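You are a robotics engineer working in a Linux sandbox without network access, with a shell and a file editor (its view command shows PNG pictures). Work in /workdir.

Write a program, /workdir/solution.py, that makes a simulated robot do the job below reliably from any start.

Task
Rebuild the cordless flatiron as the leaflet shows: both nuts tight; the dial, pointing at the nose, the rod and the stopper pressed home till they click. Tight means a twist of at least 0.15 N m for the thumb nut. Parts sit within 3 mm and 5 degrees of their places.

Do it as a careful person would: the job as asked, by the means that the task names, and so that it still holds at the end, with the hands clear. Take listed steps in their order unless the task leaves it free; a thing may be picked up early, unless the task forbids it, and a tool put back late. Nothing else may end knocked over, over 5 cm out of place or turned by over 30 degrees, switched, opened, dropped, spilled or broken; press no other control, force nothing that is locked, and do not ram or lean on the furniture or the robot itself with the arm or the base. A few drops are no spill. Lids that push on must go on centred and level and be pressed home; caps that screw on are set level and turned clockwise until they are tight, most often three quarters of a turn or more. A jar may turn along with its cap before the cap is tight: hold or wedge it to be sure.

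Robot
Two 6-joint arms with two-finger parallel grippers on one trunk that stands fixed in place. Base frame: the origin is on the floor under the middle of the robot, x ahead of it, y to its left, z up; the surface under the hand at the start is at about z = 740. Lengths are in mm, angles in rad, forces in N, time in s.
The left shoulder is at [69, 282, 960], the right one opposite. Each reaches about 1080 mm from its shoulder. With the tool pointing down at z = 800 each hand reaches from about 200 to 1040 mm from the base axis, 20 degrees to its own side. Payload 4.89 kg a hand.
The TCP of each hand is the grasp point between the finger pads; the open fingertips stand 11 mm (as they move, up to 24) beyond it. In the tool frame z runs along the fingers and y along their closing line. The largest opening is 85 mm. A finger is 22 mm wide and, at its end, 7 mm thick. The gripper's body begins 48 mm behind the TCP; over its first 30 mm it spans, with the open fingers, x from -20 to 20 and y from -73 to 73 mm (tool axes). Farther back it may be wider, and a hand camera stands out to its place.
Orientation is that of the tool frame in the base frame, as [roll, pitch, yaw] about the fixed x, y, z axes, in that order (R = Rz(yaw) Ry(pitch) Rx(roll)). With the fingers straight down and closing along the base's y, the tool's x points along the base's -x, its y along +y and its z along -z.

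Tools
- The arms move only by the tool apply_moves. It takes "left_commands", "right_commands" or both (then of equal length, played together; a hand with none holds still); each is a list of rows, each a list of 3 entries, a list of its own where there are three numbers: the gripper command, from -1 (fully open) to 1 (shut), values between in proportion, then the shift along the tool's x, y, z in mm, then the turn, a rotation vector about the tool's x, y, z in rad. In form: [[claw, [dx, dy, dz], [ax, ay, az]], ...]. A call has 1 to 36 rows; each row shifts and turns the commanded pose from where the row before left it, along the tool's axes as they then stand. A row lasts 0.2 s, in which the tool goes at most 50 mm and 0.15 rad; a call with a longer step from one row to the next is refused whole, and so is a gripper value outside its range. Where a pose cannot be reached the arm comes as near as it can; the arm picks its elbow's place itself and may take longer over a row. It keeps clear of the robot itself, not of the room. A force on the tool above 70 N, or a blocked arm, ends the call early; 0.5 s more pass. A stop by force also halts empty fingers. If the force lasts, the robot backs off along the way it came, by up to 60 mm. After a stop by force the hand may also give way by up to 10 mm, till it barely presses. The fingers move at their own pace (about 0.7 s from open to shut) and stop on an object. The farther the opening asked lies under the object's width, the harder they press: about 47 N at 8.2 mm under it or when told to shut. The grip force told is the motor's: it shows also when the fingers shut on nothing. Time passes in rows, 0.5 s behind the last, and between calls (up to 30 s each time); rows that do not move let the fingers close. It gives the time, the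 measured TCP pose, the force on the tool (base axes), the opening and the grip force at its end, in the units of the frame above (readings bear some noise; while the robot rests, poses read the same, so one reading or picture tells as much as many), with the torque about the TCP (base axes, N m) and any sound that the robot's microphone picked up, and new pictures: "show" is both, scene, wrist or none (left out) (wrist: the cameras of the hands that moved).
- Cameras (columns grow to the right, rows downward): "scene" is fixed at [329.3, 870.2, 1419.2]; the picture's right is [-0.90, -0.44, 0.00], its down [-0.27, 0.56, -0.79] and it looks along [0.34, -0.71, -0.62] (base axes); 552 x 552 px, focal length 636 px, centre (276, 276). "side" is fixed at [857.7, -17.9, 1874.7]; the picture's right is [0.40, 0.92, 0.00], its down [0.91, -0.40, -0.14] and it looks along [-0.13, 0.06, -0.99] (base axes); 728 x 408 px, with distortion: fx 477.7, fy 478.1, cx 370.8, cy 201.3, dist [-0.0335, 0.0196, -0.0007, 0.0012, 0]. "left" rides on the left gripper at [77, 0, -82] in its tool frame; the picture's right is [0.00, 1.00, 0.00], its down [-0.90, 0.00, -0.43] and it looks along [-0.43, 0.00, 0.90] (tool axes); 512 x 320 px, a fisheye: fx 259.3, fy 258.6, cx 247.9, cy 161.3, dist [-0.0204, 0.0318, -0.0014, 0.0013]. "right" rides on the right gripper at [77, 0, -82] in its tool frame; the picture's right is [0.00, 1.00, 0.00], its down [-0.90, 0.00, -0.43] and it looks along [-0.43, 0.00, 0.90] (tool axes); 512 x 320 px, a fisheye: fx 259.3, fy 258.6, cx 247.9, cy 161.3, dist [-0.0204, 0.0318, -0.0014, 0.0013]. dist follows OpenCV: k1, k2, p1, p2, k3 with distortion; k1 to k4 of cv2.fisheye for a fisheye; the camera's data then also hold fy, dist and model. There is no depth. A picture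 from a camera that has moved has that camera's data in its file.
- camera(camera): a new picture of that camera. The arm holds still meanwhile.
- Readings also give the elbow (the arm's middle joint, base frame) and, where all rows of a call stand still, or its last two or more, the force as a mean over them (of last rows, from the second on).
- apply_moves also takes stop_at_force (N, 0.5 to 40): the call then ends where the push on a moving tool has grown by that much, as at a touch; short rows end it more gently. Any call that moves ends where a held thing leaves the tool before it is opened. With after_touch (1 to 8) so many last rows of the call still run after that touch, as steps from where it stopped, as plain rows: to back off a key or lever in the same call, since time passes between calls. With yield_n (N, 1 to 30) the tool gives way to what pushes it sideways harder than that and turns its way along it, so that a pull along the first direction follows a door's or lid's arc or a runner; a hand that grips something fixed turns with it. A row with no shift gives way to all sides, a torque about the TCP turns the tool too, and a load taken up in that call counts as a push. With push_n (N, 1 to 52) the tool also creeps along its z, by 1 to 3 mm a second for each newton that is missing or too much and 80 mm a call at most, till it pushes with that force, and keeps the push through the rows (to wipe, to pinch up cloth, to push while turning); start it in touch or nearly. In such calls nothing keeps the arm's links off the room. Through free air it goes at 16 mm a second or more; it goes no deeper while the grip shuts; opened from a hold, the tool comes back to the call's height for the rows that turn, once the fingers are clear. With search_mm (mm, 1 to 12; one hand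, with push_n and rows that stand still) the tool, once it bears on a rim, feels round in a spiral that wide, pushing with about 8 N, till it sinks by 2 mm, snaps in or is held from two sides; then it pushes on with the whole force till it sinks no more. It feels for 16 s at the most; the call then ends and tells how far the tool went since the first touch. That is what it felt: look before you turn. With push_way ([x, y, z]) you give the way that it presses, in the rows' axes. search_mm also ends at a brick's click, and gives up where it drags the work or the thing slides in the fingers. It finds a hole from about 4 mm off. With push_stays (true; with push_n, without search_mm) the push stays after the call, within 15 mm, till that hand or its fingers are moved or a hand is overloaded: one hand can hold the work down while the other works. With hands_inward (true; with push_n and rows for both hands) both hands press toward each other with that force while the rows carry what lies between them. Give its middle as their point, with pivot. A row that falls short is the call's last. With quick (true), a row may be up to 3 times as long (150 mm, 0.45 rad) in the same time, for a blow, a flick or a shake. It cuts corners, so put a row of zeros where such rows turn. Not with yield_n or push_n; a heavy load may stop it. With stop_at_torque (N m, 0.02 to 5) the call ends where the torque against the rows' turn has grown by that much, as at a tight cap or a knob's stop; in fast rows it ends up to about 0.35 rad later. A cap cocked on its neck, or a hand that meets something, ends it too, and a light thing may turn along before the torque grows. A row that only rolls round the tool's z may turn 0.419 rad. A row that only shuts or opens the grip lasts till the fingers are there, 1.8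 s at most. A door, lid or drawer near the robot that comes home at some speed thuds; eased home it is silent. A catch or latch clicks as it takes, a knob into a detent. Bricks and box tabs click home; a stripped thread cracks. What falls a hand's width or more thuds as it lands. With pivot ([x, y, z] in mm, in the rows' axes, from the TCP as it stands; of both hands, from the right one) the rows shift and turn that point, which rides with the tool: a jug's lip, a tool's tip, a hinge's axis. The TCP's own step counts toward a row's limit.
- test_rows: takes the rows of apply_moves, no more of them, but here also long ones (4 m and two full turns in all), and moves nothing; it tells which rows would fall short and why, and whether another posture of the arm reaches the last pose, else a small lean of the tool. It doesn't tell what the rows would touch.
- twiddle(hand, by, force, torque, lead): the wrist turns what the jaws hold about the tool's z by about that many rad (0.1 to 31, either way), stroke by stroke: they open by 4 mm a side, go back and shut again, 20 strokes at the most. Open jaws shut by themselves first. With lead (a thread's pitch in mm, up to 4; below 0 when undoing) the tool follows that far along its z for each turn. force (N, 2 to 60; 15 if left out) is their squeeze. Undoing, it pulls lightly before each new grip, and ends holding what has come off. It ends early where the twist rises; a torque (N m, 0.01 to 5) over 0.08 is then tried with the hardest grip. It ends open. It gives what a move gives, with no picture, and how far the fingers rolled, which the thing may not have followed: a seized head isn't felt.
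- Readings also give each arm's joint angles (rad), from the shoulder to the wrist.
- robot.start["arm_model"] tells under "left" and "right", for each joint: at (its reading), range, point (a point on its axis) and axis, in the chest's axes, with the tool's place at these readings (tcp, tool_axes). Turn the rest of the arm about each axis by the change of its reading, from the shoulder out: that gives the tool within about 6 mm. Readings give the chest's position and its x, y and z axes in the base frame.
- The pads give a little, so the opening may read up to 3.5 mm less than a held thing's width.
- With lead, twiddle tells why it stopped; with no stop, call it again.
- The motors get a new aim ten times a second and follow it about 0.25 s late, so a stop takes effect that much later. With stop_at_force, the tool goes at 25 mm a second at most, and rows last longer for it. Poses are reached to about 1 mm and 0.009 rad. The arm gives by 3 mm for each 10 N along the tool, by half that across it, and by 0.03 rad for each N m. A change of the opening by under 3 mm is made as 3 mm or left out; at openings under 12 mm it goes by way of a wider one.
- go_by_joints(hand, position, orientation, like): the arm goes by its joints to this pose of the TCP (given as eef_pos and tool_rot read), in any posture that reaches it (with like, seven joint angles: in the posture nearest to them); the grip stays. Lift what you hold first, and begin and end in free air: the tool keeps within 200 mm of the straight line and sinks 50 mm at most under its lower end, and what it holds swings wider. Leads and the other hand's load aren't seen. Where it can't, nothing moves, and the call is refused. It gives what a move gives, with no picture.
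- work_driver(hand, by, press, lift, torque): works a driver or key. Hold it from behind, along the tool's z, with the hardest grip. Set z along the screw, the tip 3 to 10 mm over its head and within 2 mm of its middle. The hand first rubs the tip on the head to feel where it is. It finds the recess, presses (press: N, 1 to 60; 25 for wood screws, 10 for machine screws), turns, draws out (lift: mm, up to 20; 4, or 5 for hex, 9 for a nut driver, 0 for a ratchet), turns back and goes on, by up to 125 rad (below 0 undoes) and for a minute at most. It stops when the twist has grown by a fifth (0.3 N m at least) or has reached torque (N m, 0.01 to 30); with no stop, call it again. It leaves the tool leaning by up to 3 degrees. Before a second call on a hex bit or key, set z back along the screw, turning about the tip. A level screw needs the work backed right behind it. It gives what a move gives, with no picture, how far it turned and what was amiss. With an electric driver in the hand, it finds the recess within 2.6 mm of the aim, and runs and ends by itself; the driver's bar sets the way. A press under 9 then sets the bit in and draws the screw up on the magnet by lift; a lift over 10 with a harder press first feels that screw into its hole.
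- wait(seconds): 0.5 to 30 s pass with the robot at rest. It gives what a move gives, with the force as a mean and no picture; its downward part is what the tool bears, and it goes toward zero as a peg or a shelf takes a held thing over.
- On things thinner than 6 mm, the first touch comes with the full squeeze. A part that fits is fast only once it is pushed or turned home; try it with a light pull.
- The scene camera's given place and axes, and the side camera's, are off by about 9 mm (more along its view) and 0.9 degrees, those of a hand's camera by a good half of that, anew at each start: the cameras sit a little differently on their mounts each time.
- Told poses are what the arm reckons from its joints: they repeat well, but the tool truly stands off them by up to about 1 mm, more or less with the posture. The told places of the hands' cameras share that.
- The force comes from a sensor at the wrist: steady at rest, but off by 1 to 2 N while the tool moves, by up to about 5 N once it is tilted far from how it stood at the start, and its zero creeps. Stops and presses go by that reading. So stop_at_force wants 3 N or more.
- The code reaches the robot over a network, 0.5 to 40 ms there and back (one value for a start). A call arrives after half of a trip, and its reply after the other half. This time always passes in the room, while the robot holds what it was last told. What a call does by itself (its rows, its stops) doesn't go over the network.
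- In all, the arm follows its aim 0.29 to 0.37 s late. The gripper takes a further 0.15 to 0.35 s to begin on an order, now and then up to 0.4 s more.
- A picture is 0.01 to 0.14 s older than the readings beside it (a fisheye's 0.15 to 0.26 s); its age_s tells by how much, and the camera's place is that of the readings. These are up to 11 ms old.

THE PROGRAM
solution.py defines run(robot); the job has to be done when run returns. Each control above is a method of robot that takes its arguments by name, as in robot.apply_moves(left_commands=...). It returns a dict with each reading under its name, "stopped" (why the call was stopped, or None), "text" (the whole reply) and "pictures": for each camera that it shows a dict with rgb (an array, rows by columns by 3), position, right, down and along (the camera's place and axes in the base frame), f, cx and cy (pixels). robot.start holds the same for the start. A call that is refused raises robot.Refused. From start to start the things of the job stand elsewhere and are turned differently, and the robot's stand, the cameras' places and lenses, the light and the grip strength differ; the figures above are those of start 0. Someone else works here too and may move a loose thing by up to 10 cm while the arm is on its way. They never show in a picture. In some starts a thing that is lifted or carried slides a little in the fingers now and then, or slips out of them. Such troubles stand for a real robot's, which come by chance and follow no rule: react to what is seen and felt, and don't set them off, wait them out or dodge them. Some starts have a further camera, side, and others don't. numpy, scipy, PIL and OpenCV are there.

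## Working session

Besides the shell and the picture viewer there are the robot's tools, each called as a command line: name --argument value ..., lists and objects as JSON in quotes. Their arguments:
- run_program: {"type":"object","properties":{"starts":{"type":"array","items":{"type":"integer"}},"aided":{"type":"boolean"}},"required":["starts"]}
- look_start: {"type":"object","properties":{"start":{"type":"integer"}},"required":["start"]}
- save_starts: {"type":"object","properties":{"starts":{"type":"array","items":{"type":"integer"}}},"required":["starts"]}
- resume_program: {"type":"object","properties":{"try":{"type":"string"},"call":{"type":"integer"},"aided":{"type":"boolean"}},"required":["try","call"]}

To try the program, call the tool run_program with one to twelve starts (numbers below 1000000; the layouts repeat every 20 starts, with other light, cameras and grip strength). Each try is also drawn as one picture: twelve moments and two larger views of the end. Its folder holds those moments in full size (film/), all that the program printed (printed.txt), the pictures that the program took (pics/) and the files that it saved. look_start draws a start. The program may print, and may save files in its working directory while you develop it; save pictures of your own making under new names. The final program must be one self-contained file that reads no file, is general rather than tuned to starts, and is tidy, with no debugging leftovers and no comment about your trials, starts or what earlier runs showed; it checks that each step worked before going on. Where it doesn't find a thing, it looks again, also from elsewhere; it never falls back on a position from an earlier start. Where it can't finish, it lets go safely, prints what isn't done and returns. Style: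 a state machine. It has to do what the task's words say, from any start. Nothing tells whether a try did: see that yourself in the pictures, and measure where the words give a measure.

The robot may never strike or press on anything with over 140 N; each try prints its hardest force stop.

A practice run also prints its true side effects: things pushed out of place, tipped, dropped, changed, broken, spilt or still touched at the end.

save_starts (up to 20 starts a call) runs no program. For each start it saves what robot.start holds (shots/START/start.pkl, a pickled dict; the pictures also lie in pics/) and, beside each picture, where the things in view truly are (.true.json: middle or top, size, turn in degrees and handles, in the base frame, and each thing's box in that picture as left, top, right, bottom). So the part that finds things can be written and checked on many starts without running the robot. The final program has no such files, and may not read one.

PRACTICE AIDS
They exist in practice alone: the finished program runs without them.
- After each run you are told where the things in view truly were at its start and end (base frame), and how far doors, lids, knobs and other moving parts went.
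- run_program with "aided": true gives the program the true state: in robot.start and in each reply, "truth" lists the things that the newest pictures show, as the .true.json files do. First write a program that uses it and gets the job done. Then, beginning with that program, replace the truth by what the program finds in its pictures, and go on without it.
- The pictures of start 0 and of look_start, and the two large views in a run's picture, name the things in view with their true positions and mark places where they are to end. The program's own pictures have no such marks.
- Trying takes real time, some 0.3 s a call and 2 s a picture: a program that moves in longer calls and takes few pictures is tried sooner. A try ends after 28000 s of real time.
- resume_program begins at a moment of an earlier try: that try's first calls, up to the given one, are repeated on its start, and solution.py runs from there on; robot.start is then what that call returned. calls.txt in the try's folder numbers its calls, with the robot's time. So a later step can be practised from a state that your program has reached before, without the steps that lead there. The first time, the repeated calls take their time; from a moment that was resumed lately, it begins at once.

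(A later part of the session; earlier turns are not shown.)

```bash
cd /workdir/dev && cat src/10_geometry.py src/20_models.py
```

```text
"""Rebuilds the cordless flatiron in the order of the leaflet.

The hand cameras find every part by fitting a model of its edges to their
pictures.  A state machine then takes each part through finding, gripping,
mounting and checking, and goes back a step whenever a check fails.

Lengths are in mm, angles in rad, poses are 4 x 4 matrices in the base frame.
"""
import itertools
from contextlib import contextmanager, suppress
from dataclasses import dataclass
from enum import Enum, auto
from functools import cached_property, lru_cache

import cv2
import numpy as np
from scipy.spatial import ConvexHull
from scipy.spatial.transform import Rotation

# --------------------------------------------------------------------------
# Geometry
# --------------------------------------------------------------------------

DEG = np.pi / 180
X, Y, Z = np.eye(3)
FINGERS_DOWN = np.diag([-1.0, 1.0, -1.0])


def frame(xyz=(0, 0, 0), turn=(0, 0, 0)):
    """A pose from a position and a rotation vector or matrix."""
    turn = np.asarray(turn, float)
    pose = np.eye(4)
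    pose[:3, :3] = turn if turn.ndim == 2 else cv2.Rodrigues(turn)[0]
    pose[:3, 3] = xyz
    return pose


def inverse(pose):
    return frame(-pose[:3, 3] @ pose[:3, :3], pose[:3, :3].T)


def moved(pose, points):
    return np.asarray(points, float) @ pose[:3, :3].T + pose[:3, 3]


def shifted(pose, by):
    return frame(by) @ pose


def turned(pose, turn, about):
    """The pose turned by a rotation vector about a point, both in base axes."""
    return frame(about, turn) @ frame(-np.asarray(about, float)) @ pose


def turn_of(pose):
    return Rotation.from_matrix(pose[:3, :3]).as_rotvec()


def yaw_of(pose):
    return np.arctan2(pose[1, 0], pose[0, 0])


def length(vector):
    return np.linalg.norm(vector, axis=-1)


def unit(vector):
    vector = np.asarray(vector, float)
    return vector / (length(vector)[..., None] + 1e-12)


def wrapped(angle, period=2 * np.pi):
    return (angle + period / 2) % period - period / 2


def swing(start, end):
    """The rotation vector that takes one direction to another by the shortest way."""
    axis = np.cross(start, end)
    return unit(axis) * np.arctan2(length(axis), np.dot(start, end))


def gap(first, second):
    """Distance and angle between two poses."""
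    return length(first[:3, 3] - second[:3, 3]), length(turn_of(inverse(first) @ second))


def tool_pose(xyz, yaw=0.0, lean=(0, 0, 0)):
    """Fingers down, turned by yaw (at 0 the camera is on the robot's side), then leant."""
    return frame(xyz, lean) @ frame(turn=yaw * Z) @ frame(turn=FINGERS_DOWN)


def attitude(tool):
    """The yaw and the lean that `tool_pose` takes."""
    lean = swing(-Z, tool[:3, 2])
    return yaw_of(frame(turn=-lean) @ tool @ frame(turn=FINGERS_DOWN)), lean


class Shape:
    """A rigid body: convex solids, each given by its corners, and outlines printed on them."""

    def __init__(self, solids, marks=(), spacing=2.0):
        self.solids = [np.asarray(solid, float) for solid in solids]
        self.marks = [np.asarray(mark, float) for mark in marks]
        self.spacing = spacing
        self.hulls = [ConvexHull(solid) for solid in self.solids]
        planes = [np.unique(hull.equations.round(4), axis=0) for hull in self.hulls]
        self.planes = np.concatenate(planes).astype(np.float32)
        self.first_plane = np.cumsum([0] + [len(p) for p in planes[:-1]])
        self.corners = np.concatenate(self.solids)
        self.low, self.high = self.corners.min(0), self.corners.max(0)
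        self.centre = (self.low + self.high) / 2
        self.radius = length(self.corners - self.centre).max()

    def _segments(self):
        """Ends, the normals on both sides and whether it is a mark, for every edge."""
        for hull in self.hulls:
            for face, neighbours in enumerate(hull.neighbors):
                for skipped, other in enumerate(neighbours):
                    left, right = hull.equations[[face, other], :3]
                    if other > face and left @ right < 0.9999:
                        start, end = hull.points[np.delete(hull.simplices[face], skipped)]
                        yield start, end, left, right, False
        for mark in self.marks:
            normal = unit(np.cross(mark[1] - mark[0], mark[2] - mark[1]))
            for start, end in zip(mark, np.roll(mark, -1, axis=0)):
                yield start, end, normal, normal, True

    @cached_property
    def edges(self):
        """Short pieces of edge: middles, extents, both normals, and which are marks."""
        pieces = []
        for start, end, left, right, is_mark in self._segments():
            count = max(1, round(length(end - start) / self.spacing))
            step = (end - start) / count
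            pieces += [(start + (i + 0.5) * step, step, left, right, is_mark) for i in range(count)]
        return [np.array(column) for column in zip(*pieces)]

    @cached_property
    def skin(self):
        """Sparse points on the body, to test for clearance."""
        points = np.concatenate([self.corners, self.edges[0]])
        cells = np.round(points / max(3.0, self.spacing))
        return points[np.unique(cells, axis=0, return_index=True)[1]]

    @cached_property
    def clouds(self):
        """Points on each solid, close enough to outline it through a fisheye."""
        on_solid = np.maximum.reduceat(self._heights(self.skin), self.first_plane) < 0.01
        return [np.concatenate([solid, self.skin[on]]) for solid, on in zip(self.solids, on_solid)]

    def _heights(self, points):
        return self.planes[:, :3] @ np.asarray(points, np.float32).T + self.planes[:, 3:]

    def distance(self, points):
        """A lower bound of each point's distance from the body; below zero inside it."""
        return np.maximum.reduceat(self._heights(points), self.first_plane).min(0)

    def hides(self, points, eye, margin):
        """Which points the body, grown by the margin, hides from the eye."""
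        near, far = self._heights(points) - margin, self._heights([eye]) - margin
        crossing = near / (near - far + 1e-9)
        enters = np.where(near > 0, np.where(far > 0, 2.0, crossing), 0.0)
        leaves = np.where((far > 0) & (near <= 0), crossing, 1.0)
        return (np.maximum.reduceat(enters, self.first_plane)
                < np.minimum.reduceat(leaves, self.first_plane)).any(0)


@dataclass(eq=False)
class Thing:
    """A body at a pose, and how well the pictures bear that out (0 to 1)."""
    shape: Shape
    pose: np.ndarray
    score: float = 0.0

    @property
    def centre(self):
        return moved(self.pose, self.shape.centre)

    @property
    def corners(self):
        return moved(self.pose, self.shape.corners)

    def distance(self, points, within=60.0):
        """Each point's distance from the thing, capped at `within`."""
        local = moved(inverse(self.pose), points)
        outside = length(np.maximum(0, np.maximum(self.shape.low - local, local - self.shape.high)))
        near = outside < within
        result = np.full(len(local), float(within))
        if near.any():
            inner = self.shape.distance(local[near])
            result[near] = np.minimum(within, np.where(outside[near] > 0, np.maximum(inner, outside[near]), inner))
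        return result

    def hides(self, points, eye, margin):
        back = inverse(self.pose)
        points, eye = moved(back, points), moved(back, eye)
        near = length(np.cross(unit(points - eye), self.shape.centre - eye)) < self.shape.radius + margin
        hidden = np.zeros(len(points), bool)
        if near.any():
            hidden[near] = self.shape.hides(points[near], eye, margin)
        return hidden


def box(xs, ys, zs):
    return np.array(list(itertools.product(xs, ys, zs)), float)


def circle(radius, z, x=0.0, y=0.0, sides=16):
    angles = np.arange(sides) * 2 * np.pi / sides
    radius *= 2 / (1 + np.cos(np.pi / sides))
    return np.stack([x + radius * np.cos(angles), y + radius * np.sin(angles), np.full(sides, z)], 1)


def bore(radius, top, x=0.0):
    """Both mouths of a hole that runs from the underside to that height."""
    return [circle(radius, top, x), circle(radius, 0, x)[::-1]]


def lathe(profile, x=0.0, y=0.0, sides=24):
    """An upright round solid from (radius, z) pairs."""
    return np.concatenate([circle(radius, z, x, y, sides) for radius, z in profile])


def mirrored(*layers):
    """A solid that is symmetric in y, from layers (z, [(x, half width), ...])."""
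    return np.array([(x, side * y, z) for z, outline in layers for x, y in outline for side in (1, -1)])


def rounded(start, end, half_width, radius):
    """Half the outline of a rectangle with round corners."""
    arc = [(radius * (1 - np.cos(a)), half_width - radius * (1 - np.sin(a))) for a in np.linspace(0, np.pi / 2, 4)]
    return [(start + dx, y) for dx, y in arc] + [(end - dx, y) for dx, y in arc]


def rectangle(xs, ys, z):
    return box(xs, ys, [z])[[0, 2, 3, 1]]


# --------------------------------------------------------------------------
# Shapes.  A part's z is up as it sits in the iron, with 0 at its underside;
# its x runs from the nose to the heel, with 0 at the (front) hole.
# --------------------------------------------------------------------------

NOZZLE_X, SPINDLE_X, REAR_X, FILLER_X = 28.0, 87.0, 147.0, -32.0
STUD_TOP, NOZZLE_TOP, SPINDLE_TOP = 110.0, 46.0, 40.0
SOLE_RIM, SOLE_TOP, SKIRT_TOP, SHELF_TOP, TANK_TOP, HANDLE_TOP = 8.0, 10.0, 30.0, 57.6, 85.0, 101.0
SOLE_WIDTHS = np.array([0.8, 14.6, 25.2, 33.4, 41.0, 46.2, 50.3, 52.8, 53.6, 53.2, 51.7, 49.0, 45.4])


def sole_outline(nose, heel, scale=1.0):
    return list(zip(np.linspace(nose, heel, len(SOLE_WIDTHS)), scale * SOLE_WIDTHS))


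def pin(radius, foot, top, x, y=0.0):
    return lathe([(radius, foot), (radius, top - 0.9 * radius), (0.5 * radius, top)], x, y, sides=12)


SOLEPLATE = Shape(
    [mirrored((0, sole_outline(-72, 168)), (SOLE_RIM, sole_outline(-72, 168))),
     pin(3, SOLE_TOP, STUD_TOP, 0), pin(3, SOLE_TOP, STUD_TOP, REAR_X),
     pin(3.8, SOLE_TOP, NOZZLE_TOP, NOZZLE_X), pin(3, SOLE_TOP, SPINDLE_TOP, SPINDLE_X)],
    spacing=4)

SKIRT = Shape(
    [mirrored((0, sole_outline(-71, 167.5, 0.99)), (5.8, sole_outline(-71, 167.5, 0.98)),
              (9.3, sole_outline(-64, 166.5, 0.875))),
     mirrored(*[(z, [(-50.4, 10.2), (-15, 26.2), (165.2, 26.4)]) for z in (9.3, 20)]),
     pin(2.5, 20, 27, REAR_X, 16), pin(2.5, 20, 27, REAR_X, -16)],
    [*bore(3.3, 20), circle(4.3, 20, NOZZLE_X), circle(11.5, 0, NOZZLE_X)[::-1],
     *bore(3.8, 20, SPINDLE_X), *bore(3.3, 20, REAR_X)],
    spacing=4)

TANK = Shape(
    [mirrored((0, [(-49, 10.4), (-15, 26), (44, 26)]), (26.8, [(-48.3, 10), (-15, 26), (44, 26)]),
              (28.6, [(-46.6, 8), (-15, 25), (44, 25)])),
     mirrored((28.6, [(-17.6, 23.6), (44, 23.6)]), (50, [(-16.4, 21.5), (41.6, 21.5)]),
              (55, [(-15.2, 18.6), (41, 18.6)]))],
    [*bore(3.3, 55), *bore(5.4, 55, NOZZLE_X), circle(6.1, 28.6, FILLER_X)],
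    spacing=3)

HEEL = Shape(
    [mirrored((0, rounded(-17, 17, 26, 6.5)), (52.4, rounded(-15.9, 15.9, 24.5, 7)),
              (55, rounded(-14.5, 14.5, 23, 5.6)))],
    [*bore(3.3, 55), circle(2.9, 0, 0, 16)[::-1], circle(2.9, 0, 0, -16)[::-1]], spacing=3)

HANDLE = Shape(
    [mirrored((0, rounded(-14.7, 161.7, 13, 9)), (3.5, rounded(-16.3, 163.3, 15, 9.5)),
              (13.5, rounded(-16.2, 163.2, 15, 9.5)), (16, rounded(-15, 162, 14, 9)))],
    [*bore(3.3, 16), *bore(5.3, 16, NOZZLE_X), *bore(3.3, 16, REAR_X), rectangle((49.7, 126.2), (-9, 9), 16.6)],
    spacing=3)

GASKET = Shape([lathe([(10.9, 0), (10.9, 9.5)])], bore(4.3, 9.5))
POINTER = [(-18.4, 0, 12.7), (2.2, -7.4, 12.7), (2.2, 7.4, 12.7)]
DIAL = Shape([lathe([(20.1, 0), (19.8, 11), (19, 12.5)], sides=32)],
             [POINTER, circle(3.6, 0)[::-1]] * 4)  # the crisp marks outweigh the knurled rim
NUT = Shape([lathe([(10.5, 0), (11.4, 0.8), (11.6, 14.2), (9.4, 15.4), (4, 16)])], [circle(3.6, 0)[::-1]] * 2)
ROD = Shape([lathe([(2.6, 0), (4.9, 1.5), (5, 40.2)]), lathe([(8.6, 40.2), (9, 41.2), (8.8, 58.6), (7.3, 60)])])
STOPPER = Shape([lathe([(4.6, 0), (5.6, 1.2), (6.3, 8.2)]), lathe([(7.4, 8.2), (9, 9.2), (9, 21), (6.4, 22.8)])],
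                spacing=1.5)

TRAY_FLOOR = 6.0
TRAY_WALLS = [box((-125, 125), (-155, 155), (0, TRAY_FLOOR)),
              box((-125, -119), (-155, 155), (0, 11)), box((119, 125), (-155, 155), (0, 11)),
              box((-125, 125), (-155, -149), (0, 11)), box((-125, 125), (149, 155), (0, 11))]
FELT_BORDER = rectangle((-118.7, 118.7), (-148.7, 148.7), TRAY_FLOOR)
TRAY = Shape(TRAY_WALLS, [FELT_BORDER], spacing=8)
FITTINGS_TRAY = Shape(
    TRAY_WALLS + [box((44, 76), (-116, -84), (TRAY_FLOOR, 18)), box((45, 75), (-45, -15), (TRAY_FLOOR, 26))],
    [FELT_BORDER, circle(6.2, 18, 60, -100), circle(5.5, 26, 60, -30)], spacing=8)

LEAFLET = Shape(
    [mirrored((0, [(0, 210), (193, 210)]), (265, [(141, 210)]))],
    [moved(frame(turn=-62 * DEG * Y), rectangle((0, 300), (-210, 210), 0))], spacing=12)

TURNING_HAND = Shape([lathe([(28, 0), (55, 50), (108, 100), (108, 155), (65, 330)], sides=12)], spacing=20)
SEARCH_PATCH = Shape([lathe([(radius, 0), (radius, 1)]) for radius in (40, 110)], spacing=30)


@dataclass(frozen=True)
class Paint:
    """A colour as `View.colours` gives it, and how far it may stray."""
    colour: tuple
    spread: tuple


WOOD = Paint((0.19, -0.36, 0.0, 0.0), (0.11, 0.20, 1.0, 9))
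NEUTRAL = Paint((0.02, -0.06, -0.1, 0.0), (0.10, 0.16, 1.0, 9))
ANY_GREY = Paint((0.03, -0.07, 0.0, 0.0), (0.13, 0.19, 9, 9))
FELT = Paint((0.01, -0.05, -0.28, 0.0), (0.10, 0.16, 0.3, 9))
PRINT = Paint((-0.30, -0.02, 0.0, 0.0), (0.70, 0.22, 2.5, 9))
WHITE = Paint((0.02, -0.08, 0.3, 0.65), (0.11, 0.17, 1.0, 0.45))
BLACK = Paint((0.02, -0.06, -1.2, -0.85), (0.15, 0.20, 1.1, 0.6))
TEAL = Paint((-0.90, -0.04, -0.15, 0.0), (0.50, 0.20, 1.0, 9))
BLUE = Paint((-0.26, 0.16, -0.15, 0.0), (0.22, 0.16, 1.0, 9))
ORANGE = Paint((0.64, -0.80, -0.6, 0.0), (0.26, 0.50, 1.1, 9))
YELLOW = Paint((0.23, -1.20, -0.2, 0.0), (0.16, 0.55, 1.0, 9))


UPRIGHT, ON_END, UPSIDE_DOWN = 0 * Y, np.pi / 2 * Y, np.pi * Y
ON_LEFT, ON_RIGHT = np.pi / 2 * X, -np.pi / 2 * X


@dataclass(frozen=True, eq=False)
class Kind:
    """How a thing looks and lies.

    `period` is the turn about its z after which it looks the same, `rests` are the turns with which
    it is usually found lying, `upsets` those that take a fall.
    """
    shape: Shape
    paint: Paint
    chart_height: float
    period: float = 2 * np.pi
    rests: tuple = (UPRIGHT,)
    upsets: tuple = ()
    painted: float = 0.4
    loose: bool = True
    least: float = 0.35


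TRAYS = ("tray", "other tray")
NUTS = ("front nut", "rear nut")
KINDS = {
    **dict.fromkeys(TRAYS, Kind(TRAY, FELT, 6, np.pi, loose=False, least=0.2)),
    "leaflet": Kind(LEAFLET, PRINT, 5, np.pi / 2, loose=False),
    "skirt": Kind(SKIRT, TEAL, 14, upsets=(178 * DEG * Y,)),
    "tank": Kind(TANK, BLUE, 25, upsets=(ON_END, ON_LEFT, ON_RIGHT, UPSIDE_DOWN)),
    "soleplate": Kind(SOLEPLATE, NEUTRAL, 8, loose=False),
    "handle": Kind(HANDLE, WHITE, 18, upsets=(ON_LEFT, ON_RIGHT, UPSIDE_DOWN), painted=0.3),
    "heel block": Kind(HEEL, WHITE, 40, np.pi, upsets=(ON_END, ON_LEFT, UPSIDE_DOWN), painted=0.3),
    "gasket": Kind(GASKET, ORANGE, 10, 0.0, (UPRIGHT, ON_END)),
    "rod": Kind(ROD, YELLOW, 13, 0.0, (84 * DEG * Y,), (UPSIDE_DOWN, UPRIGHT)),
    **dict.fromkeys(NUTS, Kind(NUT, BLACK, 14, 0.0, upsets=(ON_END,))),
    "dial": Kind(DIAL, WHITE, 16, upsets=(ON_END, UPSIDE_DOWN), painted=0.07),
    "stopper": Kind(STOPPER, NEUTRAL, 18, 0.0, (92 * DEG * Y, UPSIDE_DOWN, UPRIGHT), least=0.2),
}


def fingertip(width):
    """How far the fingertips stand beyond the TCP at this opening."""
    return np.sqrt(57.5 ** 2 - (width / 2 - 5.5) ** 2) - 33


@lru_cache(maxsize=None)
def gripper_shape(width):
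    """The hand in its tool frame, for an opening in whole mm."""
    tip, inner = fingertip(width), width / 2
    solids = [box((-20, 20), (-42, 42), (-100, -48)),
              lathe([(30, -92), (39, -110), (39, -200)], sides=12),
              box((-58, -32), (-18, 18), (-150, -78)),
              [(x, y, z) for x, z in ((83, -79), (62, -88), (104, -114), (83, -125)) for y in (-14, 14)],
              [(x, y, z) for x, z in ((72, -103), (72, -113), (38, -116), (38, -126)) for y in (-5, 5)]]
    for side in (1, -1):
        solids += [box((-11, 11), (side * inner, side * (inner + 7)), (tip - 39, tip)),
                   box((-8, 8), (side * inner, side * (inner + 13.5)), (tip - 39, tip - 7)),
                   np.concatenate([box((-14, 14), (side * (inner + 2), side * (inner + 15)), [tip - 39]),
                                   box((-14, 14), [side * (inner + 30)], [tip - 48]),
                                   box((-19.5, 19.5), (side * 12, side * 72), [-84])])]
    return Shape(solids, spacing=5)


@lru_cache(maxsize=None)
def finger_shape(width):
    """The part of the hand that its own camera sees."""
    return Shape(gripper_shape(width).solids[:1] + gripper_shape(width).solids[5:])
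```

```bash
cd /workdir/dev && cat src/25_parts.py src/35_finding.py src/40_arm.py
```

```text
# --------------------------------------------------------------------------
# The parts: how each is held, where it goes and how it is made fast
# --------------------------------------------------------------------------

ANY_YAW = tuple(range(0, 360, 15))


@dataclass(frozen=True, eq=False)
class Grasp:
    """The tool's pose in a part's frame, with the part's width there; `cant` leans the hand sideways to reach far."""
    pose: np.ndarray
    width: float
    pitch: float
    cant: float
    cost: float

    @cached_property
    def fingertips(self):
        return moved(self.pose, [(0, side * (self.width / 2 + 4), fingertip(self.width)) for side in (1, -1)])

    def resembles(self, other):
        return length(self.fingertips[:, None] - other.fingertips).min() < 10


def grasps(point, width, yaws, tips, pitches=(0, 12, 30), cost=0.0):
    """Grasps about a point, angles in degrees; `tips` are the fingertips' offsets (aside, beyond) from it, best first."""
    result = []
    pitches = sorted({(i, sign * pitch) for i, pitch in enumerate(pitches) for sign in (1, -1)})
    for yaw, (i, pitch), (j, (aside, beyond)) in itertools.product(yaws, pitches, enumerate(tips)):
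        pose = tool_pose(point, yaw * DEG) @ frame(turn=pitch * DEG * Y) @ frame((aside, 0, beyond - fingertip(width)))
        result += [Grasp(pose, width, pitch, cant * DEG, cost + 0.7 * i + 0.7 * j + abs(cant))
                   for cant in ((0, 10, -10) if pitch == 0 else (0,))]
    return result


def straight(*depths):
    return [(0, depth) for depth in depths]


SLANTED_TIPS = [(0, 7), (0, 4.5), (5.5, 5), (-5.5, 5), (0, 2), (4, 3), (-4, 3)]
PLUG_PITCHES = (0, 45, 50, 40, 90, 180, 75, 105, 135)
PLUG_MOUNTS = (0, -40, -45, -50)
RIGHTING = (45, 135)


@dataclass(frozen=True, eq=False)
class Part:
    """How a part is handled.

    `seat` is where its origin ends up in the iron, `entry` the height at which it meets its pin or hole,
    `pinch` how far under its width the fingers are asked to close, `play` how askew it may sit before
    it is made fast, and `give` how far it may slide in the fingers before it is gripped anew.
    """
    grasps: list
    seat: tuple = (0, 0, 0)
    entry: float = 0.0
    mount_pitches: tuple = (0,)
    fastening: str = ""
    pinch: float = 9.0
    play: float = 12 * DEG
    give: float = 2.6

    @property
    def slack(self):
        """How far above its seat the part may come to rest before it is made fast."""
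        return {"press": 5.0, "screw": 7.5}.get(self.fastening, 2.5)


PARTS = {
    "soleplate": Part(grasps((0, 0, 100), 6, (90, 270), straight(29), (0,))
                      + grasps((REAR_X, 0, 100), 6, (90, 270), straight(29), (0,), cost=3)),
    "gasket": Part(grasps((0, 0, 4.7), 21.8, ANY_YAW, [(0, 3.2), (4, 3.2), (-4, 3.2), (0, 2)])
                   + grasps((0, 0, 4.7), 21.8, ANY_YAW, [(0, 2), (7, 1), (-7, 1)], RIGHTING, cost=3),
                   (NOZZLE_X, 0, SOLE_TOP), NOZZLE_TOP, pinch=3.5),
    "skirt": Part([grasp for x in (66, 50, 82, 36, 98)
                   for grasp in grasps((x, 0, 15), 52.7, (0, 180), straight(4), cost=abs(x - 66) / 8)],
                  (0, 0, SOLE_TOP), STUD_TOP),
    "dial": Part(grasps((0, 0, 6), 41, ANY_YAW, straight(3.5, 2, 0))
                 + grasps((0, 0, 6), 41, ANY_YAW, [(0, 4), (7, 2), (-7, 2)], RIGHTING, cost=3),
                 (SPINDLE_X, 0, SKIRT_TOP), SPINDLE_TOP, fastening="press", play=3 * DEG),
    "heel block": Part(grasps((0, 0, 45), 32.8, (90, 270), straight(20, 12))
                       + grasps((0, 0, 45), 50.4, (0, 180), straight(20, 12))
                       + grasps((0, 0, 27), 33, (90, 270), straight(8), RIGHTING, cost=3)
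                       + grasps((0, 0, 27), 50.6, (0, 180), straight(8), RIGHTING, cost=3),
                       (REAR_X, 0, SKIRT_TOP), STUD_TOP, play=4 * DEG, give=3.5),
    "tank": Part(grasps((6, 0, 24), 52, (0, 180), straight(6))
                 + grasps((13, 0, 45), 60, (90, 270), straight(10), cost=6)
                 + grasps((10, 0, 20), 52, (0, 180), straight(6), RIGHTING, cost=3)
                 + grasps((13, 0, 45), 60, (90, 270), straight(5), (45,), cost=8),
                 (0, 0, SKIRT_TOP), STUD_TOP, play=4 * DEG, give=4),
    "handle": Part([grasp for x in (74, 58, 90, 42, 106)
                    for grasp in grasps((x, 0, 8), 30, (0, 180), straight(5, 2), cost=abs(x - 74) / 8)],
                   (0, 0, TANK_TOP), STUD_TOP, give=5),
    **{name: Part(grasps((0, 0, 8), 23.5, ANY_YAW, [(0, 5), (0, 3), (4, 5), (-4, 5), (0, 1)])
                  + grasps((0, 0, 8), 23.5, ANY_YAW, [(0, 3.5), (5, 3), (-5, 3)], RIGHTING, cost=3),
                  (x, 0, HANDLE_TOP), STUD_TOP, fastening="screw")
       for name, x in zip(NUTS, (0, REAR_X))},
    "stopper": Part(grasps((0, 0, 15.5), 18, ANY_YAW, SLANTED_TIPS, PLUG_PITCHES)
                    + grasps((0, 0, 15.5), 18, ANY_YAW, straight(0, -1.5), (45, 50, 40), cost=4)
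                    + grasps((0, 0, 10.5), 18, ANY_YAW, straight(1.5), (135,), cost=2),
                    (FILLER_X, 0, SHELF_TOP - 8), SHELF_TOP, PLUG_MOUNTS, "press"),
    "rod": Part(grasps((0, 0, 50), 18, ANY_YAW, SLANTED_TIPS, PLUG_PITCHES)
                + grasps((0, 0, 28), 9.8, (0, 180), straight(4, 2), (90, 84), cost=4)
                + grasps((0, 0, 14), 9.8, (0, 180), straight(3, 1.5), (90, 84), cost=6),
                (NOZZLE_X, 0, HANDLE_TOP - 40), HANDLE_TOP, PLUG_MOUNTS, "press"),
}


@lru_cache(maxsize=None)
def assembled(names):
    """The shape of the iron with these parts on it."""
    shapes = [(KINDS[name].shape, np.array(PARTS[name].seat)) for name in names]
    return Shape([solid + seat for shape, seat in shapes for solid in shape.solids],
                 [mark + seat for shape, seat in shapes for mark in shape.marks], spacing=3)


def alike(name, pose):
    """The poses in which the part looks and works as in this one."""
    step = KINDS[name].period or 15 * DEG
    return [pose @ frame(turn=yaw * Z) for yaw in np.arange(0, 2 * np.pi - 0.01, step)]


def misplacement(name, pose, seat):
    """How far a part is beside its seat, above it, and turned out of it (for a round part: tilted)."""
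    offset = inverse(seat) @ pose
    askew = abs(yaw_of(offset)) if KINDS[name].period else length(swing(Z, offset[:3, 2]))
    return length(offset[:2, 3]), moved(offset, KINDS[name].shape.centre * (1, 1, 0))[2], askew


def unrolled(pose):
    """The pose of a round part, rolled about its axis until its y is level."""
    axis = pose[:3, 2]
    side = unit(np.cross(Z, axis)) if abs(axis[2]) < 0.995 else unit(np.cross(axis, X))
    return frame(pose[:3, 3], np.stack([np.cross(side, axis), side, axis], 1))


# --------------------------------------------------------------------------
# Finding things: colour tells where to try, edges tell whether it is there
# --------------------------------------------------------------------------

CELL = 4.0
GRID = np.stack(np.meshgrid(np.arange(200, 1240, CELL), np.arange(-800, 800, CELL), [0.0], indexing="ij"), -1)[:, :, 0]


def cell_of(point):
    return tuple(np.clip(np.round((point - GRID[0, 0])[:2] / CELL).astype(int), 0, np.array(GRID.shape[:2]) - 1))


def cells_near(thing, margin):
    """The cells within the margin of a thing; of a tray, only the rim and the blocks count."""
    cells = GRID + (thing.corners[:, 2].min() + TRAY_FLOOR + 3.5) * Z
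    return thing.distance(cells.reshape(-1, 3), margin).reshape(GRID.shape[:2]) < margin


def chart(views, paint, z, known=()):
    """For each cell at the height z, the share of views that show the paint there (with no paint: a bump)."""
    painted, shown = np.zeros((2, *GRID.shape[:2]), np.float32)
    for view in views:
        pixels = view.project(GRID + z * Z)
        weight = view.scale(GRID + z * Z) ** 2
        clear = (view.open_pixels & ~view.silhouette(known, 3)).astype(np.float32)
        painted += weight * sample(clear * view.likeness(paint) if paint else view.grey_contrast(clear, 3.5, 9), pixels)
        shown += weight * sample(clear, pixels)
    return painted / (shown + 0.05)


def footprint(thing, margin=0.0):
    """The cells under a thing that stands at the origin, as a square kernel."""
    half = int((length(thing.corners[:, :2]).max() + 50) / CELL) + 1
    cells = np.zeros((2 * half + 1,) * 2, np.uint8)
    for solid in thing.shape.solids:
        corners = moved(thing.pose, solid)[:, 1::-1] / CELL + half
        cv2.fillConvexPoly(cells, cv2.convexHull(corners.round().astype(np.int32)), 1)
    return cv2.dilate(cells, disc(margin / CELL)).astype(np.float32)


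def blobs(share, shape, poses, allowed):
    """Yields, best first, the places where a chart shows the shape's footprint, with the poses that suit each."""
    scores = []
    for pose in poses:
        inner, edge, near, far = (footprint(Thing(shape, pose), margin) for margin in (0, 4, 16, 48))
        zones = ((inner, 1.0), (near - edge, -0.8), (far - near, -0.5 * (shape.radius < 35)))
        scores.append(cv2.filter2D(share, -1, sum(weight * zone / zone.sum() for zone, weight in zones)))
    scores = np.array(scores)
    best = scores.max(0) * allowed
    while best.max() > 0.03:
        cell = np.unravel_index(best.argmax(), best.shape)
        suited = (scores[:, *cell] > 0.8 * best[cell]) | (shape.radius < 50)
        yield GRID[cell], best[cell], list(itertools.compress(poses, suited))
        best[length(GRID - GRID[cell]) < max(0.7 * shape.radius, 16)] = 0


def best_views(views, thing, others=(), count=3):
    """The views that show the thing largest and least hidden."""
    skin = moved(thing.pose, thing.shape.skin[::1 + len(thing.shape.skin) // 40])
    shares = [view.shows(skin + 3 * unit(view.eye - skin), others).mean() for view in views]
    ranked = sorted(zip(shares, views), key=lambda pair: -pair[0] ** 3 * pair[1].scale(thing.centre))
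    return [view for share, view in ranked[:count] if share > 0.3]


def shows_chamfer(gasket, view):
    """Whether the mouth of the gasket's hole looks widened by the chamfer that its underside has."""
    pose, radii = fit(gasket, [view], FLAT).pose, np.arange(3.2, 7.5, 0.2)
    rings = view.project(moved(pose, [circle(radius, GASKET.high[2], sides=24) for radius in radii]))
    light = sample(view.rgb[..., :2].sum(2, dtype=np.float32), rings, cv2.INTER_CUBIC) + 1
    shade = np.abs(1 - light[:-5] / light[-5:].mean(0)).mean(1)
    return 0.2 * shade.sum() > 1.4 * shade[0]


def shows_thread(nut, view):
    """Whether the middle of the nut's upper face is dark, as is the hole in its underside."""
    rings = view.project(moved(fit(nut, [view], FLAT).pose, [circle(radius, NUT.high[2]) for radius in (1.5, 6.5)]))
    middle, face = sample(view.rgb.sum(2, dtype=np.float32), rings).mean(1)
    return middle < 0.6 * face


SHOWS_UNDERSIDE = {"gasket": shows_chamfer, **dict.fromkeys(NUTS, shows_thread)}


def resting(shape, turn, yaw=0.0, place=(0, 0, 0)):
    """The pose of a shape that lies on the place, turned so and then by yaw."""
    pose = frame(turn=yaw * Z) @ frame(turn=turn) @ frame(-shape.centre)
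    return shifted(pose, place - moved(pose, shape.corners)[:, 2].min() * Z)


def rest_poses(kind, rests):
    """The ways a thing may lie at the origin, in steps of yaw that move its outline by a few mm."""
    poses = []
    for turn in rests:
        period = kind.period if abs(frame(turn=turn)[2, 2]) > 0.99 else 2 * np.pi
        count = max(1, round(period / np.clip(7 / kind.shape.radius, 4 * DEG, 18 * DEG)))
        poses += [resting(kind.shape, turn, yaw) for yaw in (np.arange(count) / count - 0.5) * period]
    return poses


# --------------------------------------------------------------------------
# The arms
# --------------------------------------------------------------------------

ROWS_PER_CALL = 36
ROW_TIME = 0.2
FULL_OPENING = 85.0
LINK_RADIUS = 52.0
HAND_BULK = ((0, 30, -70), (0, -30, -70), (60, 0, -105), (0, 0, -150))


class Setback(Exception):
    """A step did not work out; the state machine recovers and tries again."""


class Arm:
    """One arm with its hand and camera: its kinematics, and the calls that move it."""

    def __init__(self, robot, side):
        self.robot, self.side = robot, side
        self.outward = 1 if side == "left" else -1
        self.camera = Camera()
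        self.reading = robot.start
        self.aim = self.tool
        self.opening = FULL_OPENING
        self.load = None
        self.clicked = False
        self.rest = tool_pose((370, self.outward * 345, 1040))
        self.partner = None

        model = robot.start["arm_model"][side]
        points, across = np.array(model["point"]), np.array(model["axis"][1])
        self.base = points[0] + robot.start["chest position"]
        self.upper = length(np.cross(points[3] - points[1], across))
        self.fore = length(np.cross(points[4] - points[3], across))
        self.sideways = (points[5] - points[0]) @ across
        self.wrist = length(np.cross(points[6] - points[5], model["axis"][6]))
        self.hand = abs((model["tcp"] - points[5]) @ model["axis"][6])
        self.ranges = np.array(model["range"])[[1, 3, 4, 6]]

    def _read(self, name):
        return np.array(self.reading[f"{self.side}_{name}"], float)

    @property
    def tool(self):
        return frame(self._read("eef_pos"), Rotation.from_euler("xyz", self._read("tool_rot")).as_matrix())

    @property
    def width(self):
        return float(self._read("width"))

    @property
    def squeeze(self):
        return float(self._read("finger_force"))

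    def heading(self, tool):
        offset = (tool[:3, 3] - self.hand * tool[:3, 2] - self.base)[:2]
        return np.arctan2(offset[1], offset[0]) - np.arcsin(np.clip(self.sideways / length(offset), -1, 1))

    def links(self, tool, spare=0.0):
        """Points along the wrist and forearm at this pose, or None if it is out of reach."""
        heading = self.heading(tool)
        ahead, left = frame(turn=heading * Z)[:3, :2].T
        along = tool[:3, 2]
        wrist_axis = unit(np.cross(along, left))
        third = tool[:3, 3] - self.hand * along
        second = third - self.wrist * wrist_axis
        first = second - self.sideways * left
        out, up = (first - self.base) @ ahead, first[2] - self.base[2]
        span = np.hypot(out, up)
        if not 220 < span < self.upper + self.fore - 8 - 10 * spare or abs(along @ left) > 0.8 - 0.1 * spare:
            return None
        elbow = np.arccos((span ** 2 - self.upper ** 2 - self.fore ** 2) / (2 * self.upper * self.fore))
        shoulder = np.arctan2(out, up) - np.arctan2(self.fore * np.sin(elbow), self.upper + self.fore * np.cos(elbow))
        pitch = shoulder + elbow + np.arctan2(wrist_axis[2], wrist_axis @ ahead)
        roll = np.arctan2(tool[:3, 1] @ wrist_axis, -tool[:3, 0] @ wrist_axis)
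        joints, margin = np.array([shoulder, elbow, pitch, roll]), 0.02 + 0.08 * spare
        if (joints < self.ranges[:, 0] + margin).any() or (joints > self.ranges[:, 1] - margin).any():
            return None
        bend = self.base + self.upper * (np.sin(shoulder) * ahead + np.cos(shoulder) * Z)
        return np.array([third + 40 * along, third - 20 * along, (third + second) / 2, second - 20 * wrist_axis,
                         (first + second) / 2, first + 20 * self.outward * left, *np.linspace(first, bend, 6)])

    def room_to_partner(self, tool):
        """How far this arm, at that pose, stays from the other one."""
        mine, theirs = (np.concatenate([points for points in (moved(pose, HAND_BULK), arm.links(pose)) if points is not None])
                        for arm, pose in ((self, tool), (self.partner, self.partner.aim)))
        return length(mine[:, None] - theirs).min() - 2 * LINK_RADIUS

    def line(self, start, end, speed=235.0, turn_rate=0.7):
        """Poses a row apart from start to end, turning the way that the last joint allows."""
        ends = []
        for pose in (start, end):
            (yaw, lean), heading = attitude(pose), self.heading(pose)
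            ends.append(np.r_[pose[:3, 3], heading + wrapped(yaw - heading), lean])
        change = ends[1] - ends[0]
        count = int(max(length(change[:3]) / speed, length(change[3:]) / turn_rate) / ROW_TIME) + 1
        while True:
            poses = [tool_pose(s[:3], s[3], s[4:]) for s in np.linspace(*ends, count + 1)]
            if max(gap(*pair)[1] for pair in itertools.pairwise(poses)) < 0.149:
                return poses[1:]
            count += 1 + count // 10

    def _send(self, steps, **options):
        claw = float(np.clip(1 - 2 * self.opening / FULL_OPENING, -1, 1))
        rows = [[claw, step[:3, 3].tolist(), turn_of(step).tolist()] for step in steps]
        self.reading = self.robot.apply_moves(**{f"{self.side}_commands": rows}, **options)
        self.clicked |= any(sound in self.reading["text"] for sound in ("snap", "click"))
        return self.reading["stopped"] or ("out of reach" if "out of reach" in self.reading["text"] else None)

    def follow(self, poses, settle=0, **options):
        """Moves through the poses; returns why it stopped short, or None."""
        poses = list(poses) + [poses[-1]] * settle
        for first in range(0, len(poses), ROWS_PER_CALL):
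            chunk = [self.aim] + poses[first:first + ROWS_PER_CALL]
            stopped = self._send([inverse(a) @ b for a, b in itertools.pairwise(chunk)], **options)
            if stopped:
                self.aim = self._nearest_on(chunk) if "row's line" in stopped else self.tool
                return stopped
            self.aim = chunk[-1]
        return None

    def _nearest_on(self, poses):
        """The place on a path where the tool has got to."""
        here, options = self.tool[:3, 3], []
        for start, end in itertools.pairwise(poses):
            step = end[:3, 3] - start[:3, 3]
            options.append(shifted(start, step * np.clip((here - start[:3, 3]) @ step / (step @ step + 1e-9), 0, 1)))
        return min(options, key=lambda pose: length(pose[:3, 3] - here))

    def slide(self, goal, speed=235.0, **options):
        return self.follow(self.line(self.aim, goal, speed), **options)

    def stay(self, rows=1, **options):
        stopped = self._send([np.eye(4)] * rows, **options)
        if stopped or options:
            self.aim = self.tool
        return stopped

    def trim(self):
        """In free air the reading strays little from the aim: the rest is an error in `aim`."""
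        error = inverse(self.aim) @ self.tool
        shift, turn = error[:3, 3], turn_of(error)
        self.aim = self.aim @ frame(shift - 0.8 * np.clip(shift, -1, 1), turn - 0.8 * np.clip(turn, -0.008, 0.008))

    def home_in(self, goal):
        """Takes out, sideways, what the joints' friction leaves of the way to a goal just reached."""
        for _ in range(3):
            error = (goal - self.tool)[:3, 3] * (1, 1, 0)
            if length(error) < 0.35:
                break
            self.follow([shifted(self.aim, 0.7 * error)])

    def lower(self, height, speed, force):
        """Goes straight down until the TCP is at that height; tells whether it met something first."""
        return bool(self.slide(shifted(self.aim, (height - self.aim[2, 3]) * Z), speed, stop_at_force=force))

    def bear_down(self, force, rows=3, **options):
        """Sinks until the hand pushes straight down with that force."""
        return self.stay(rows, push_n=force, push_way=(-self.aim[2, :3]).tolist(), **options)

    def rise(self, by, speed=100.0):
        return self.slide(shifted(self.aim, by * Z), speed)

    def twiddle(self, **options):
        self.reading = self.robot.twiddle(hand=self.side, **options)
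        self.aim, self.opening = self.tool, self.width
        return self.reading["text"]

    def set_opening(self, opening):
        self.opening = float(np.clip(opening, 0, FULL_OPENING))
        return self.stay()

    def picture(self):
        shot = self.robot.camera(camera=self.side)["pictures"][self.side]
        return View(shot, self.camera, self.tool, self.width)

    def preview(self, tool):
        """The geometry of a picture not yet taken."""
        carried = [] if self.load is None else [Thing(self.load.shape, tool @ self.load.pose)]
        return View(self.robot.start["pictures"][self.side], self.camera, tool, self.width, carried)
```

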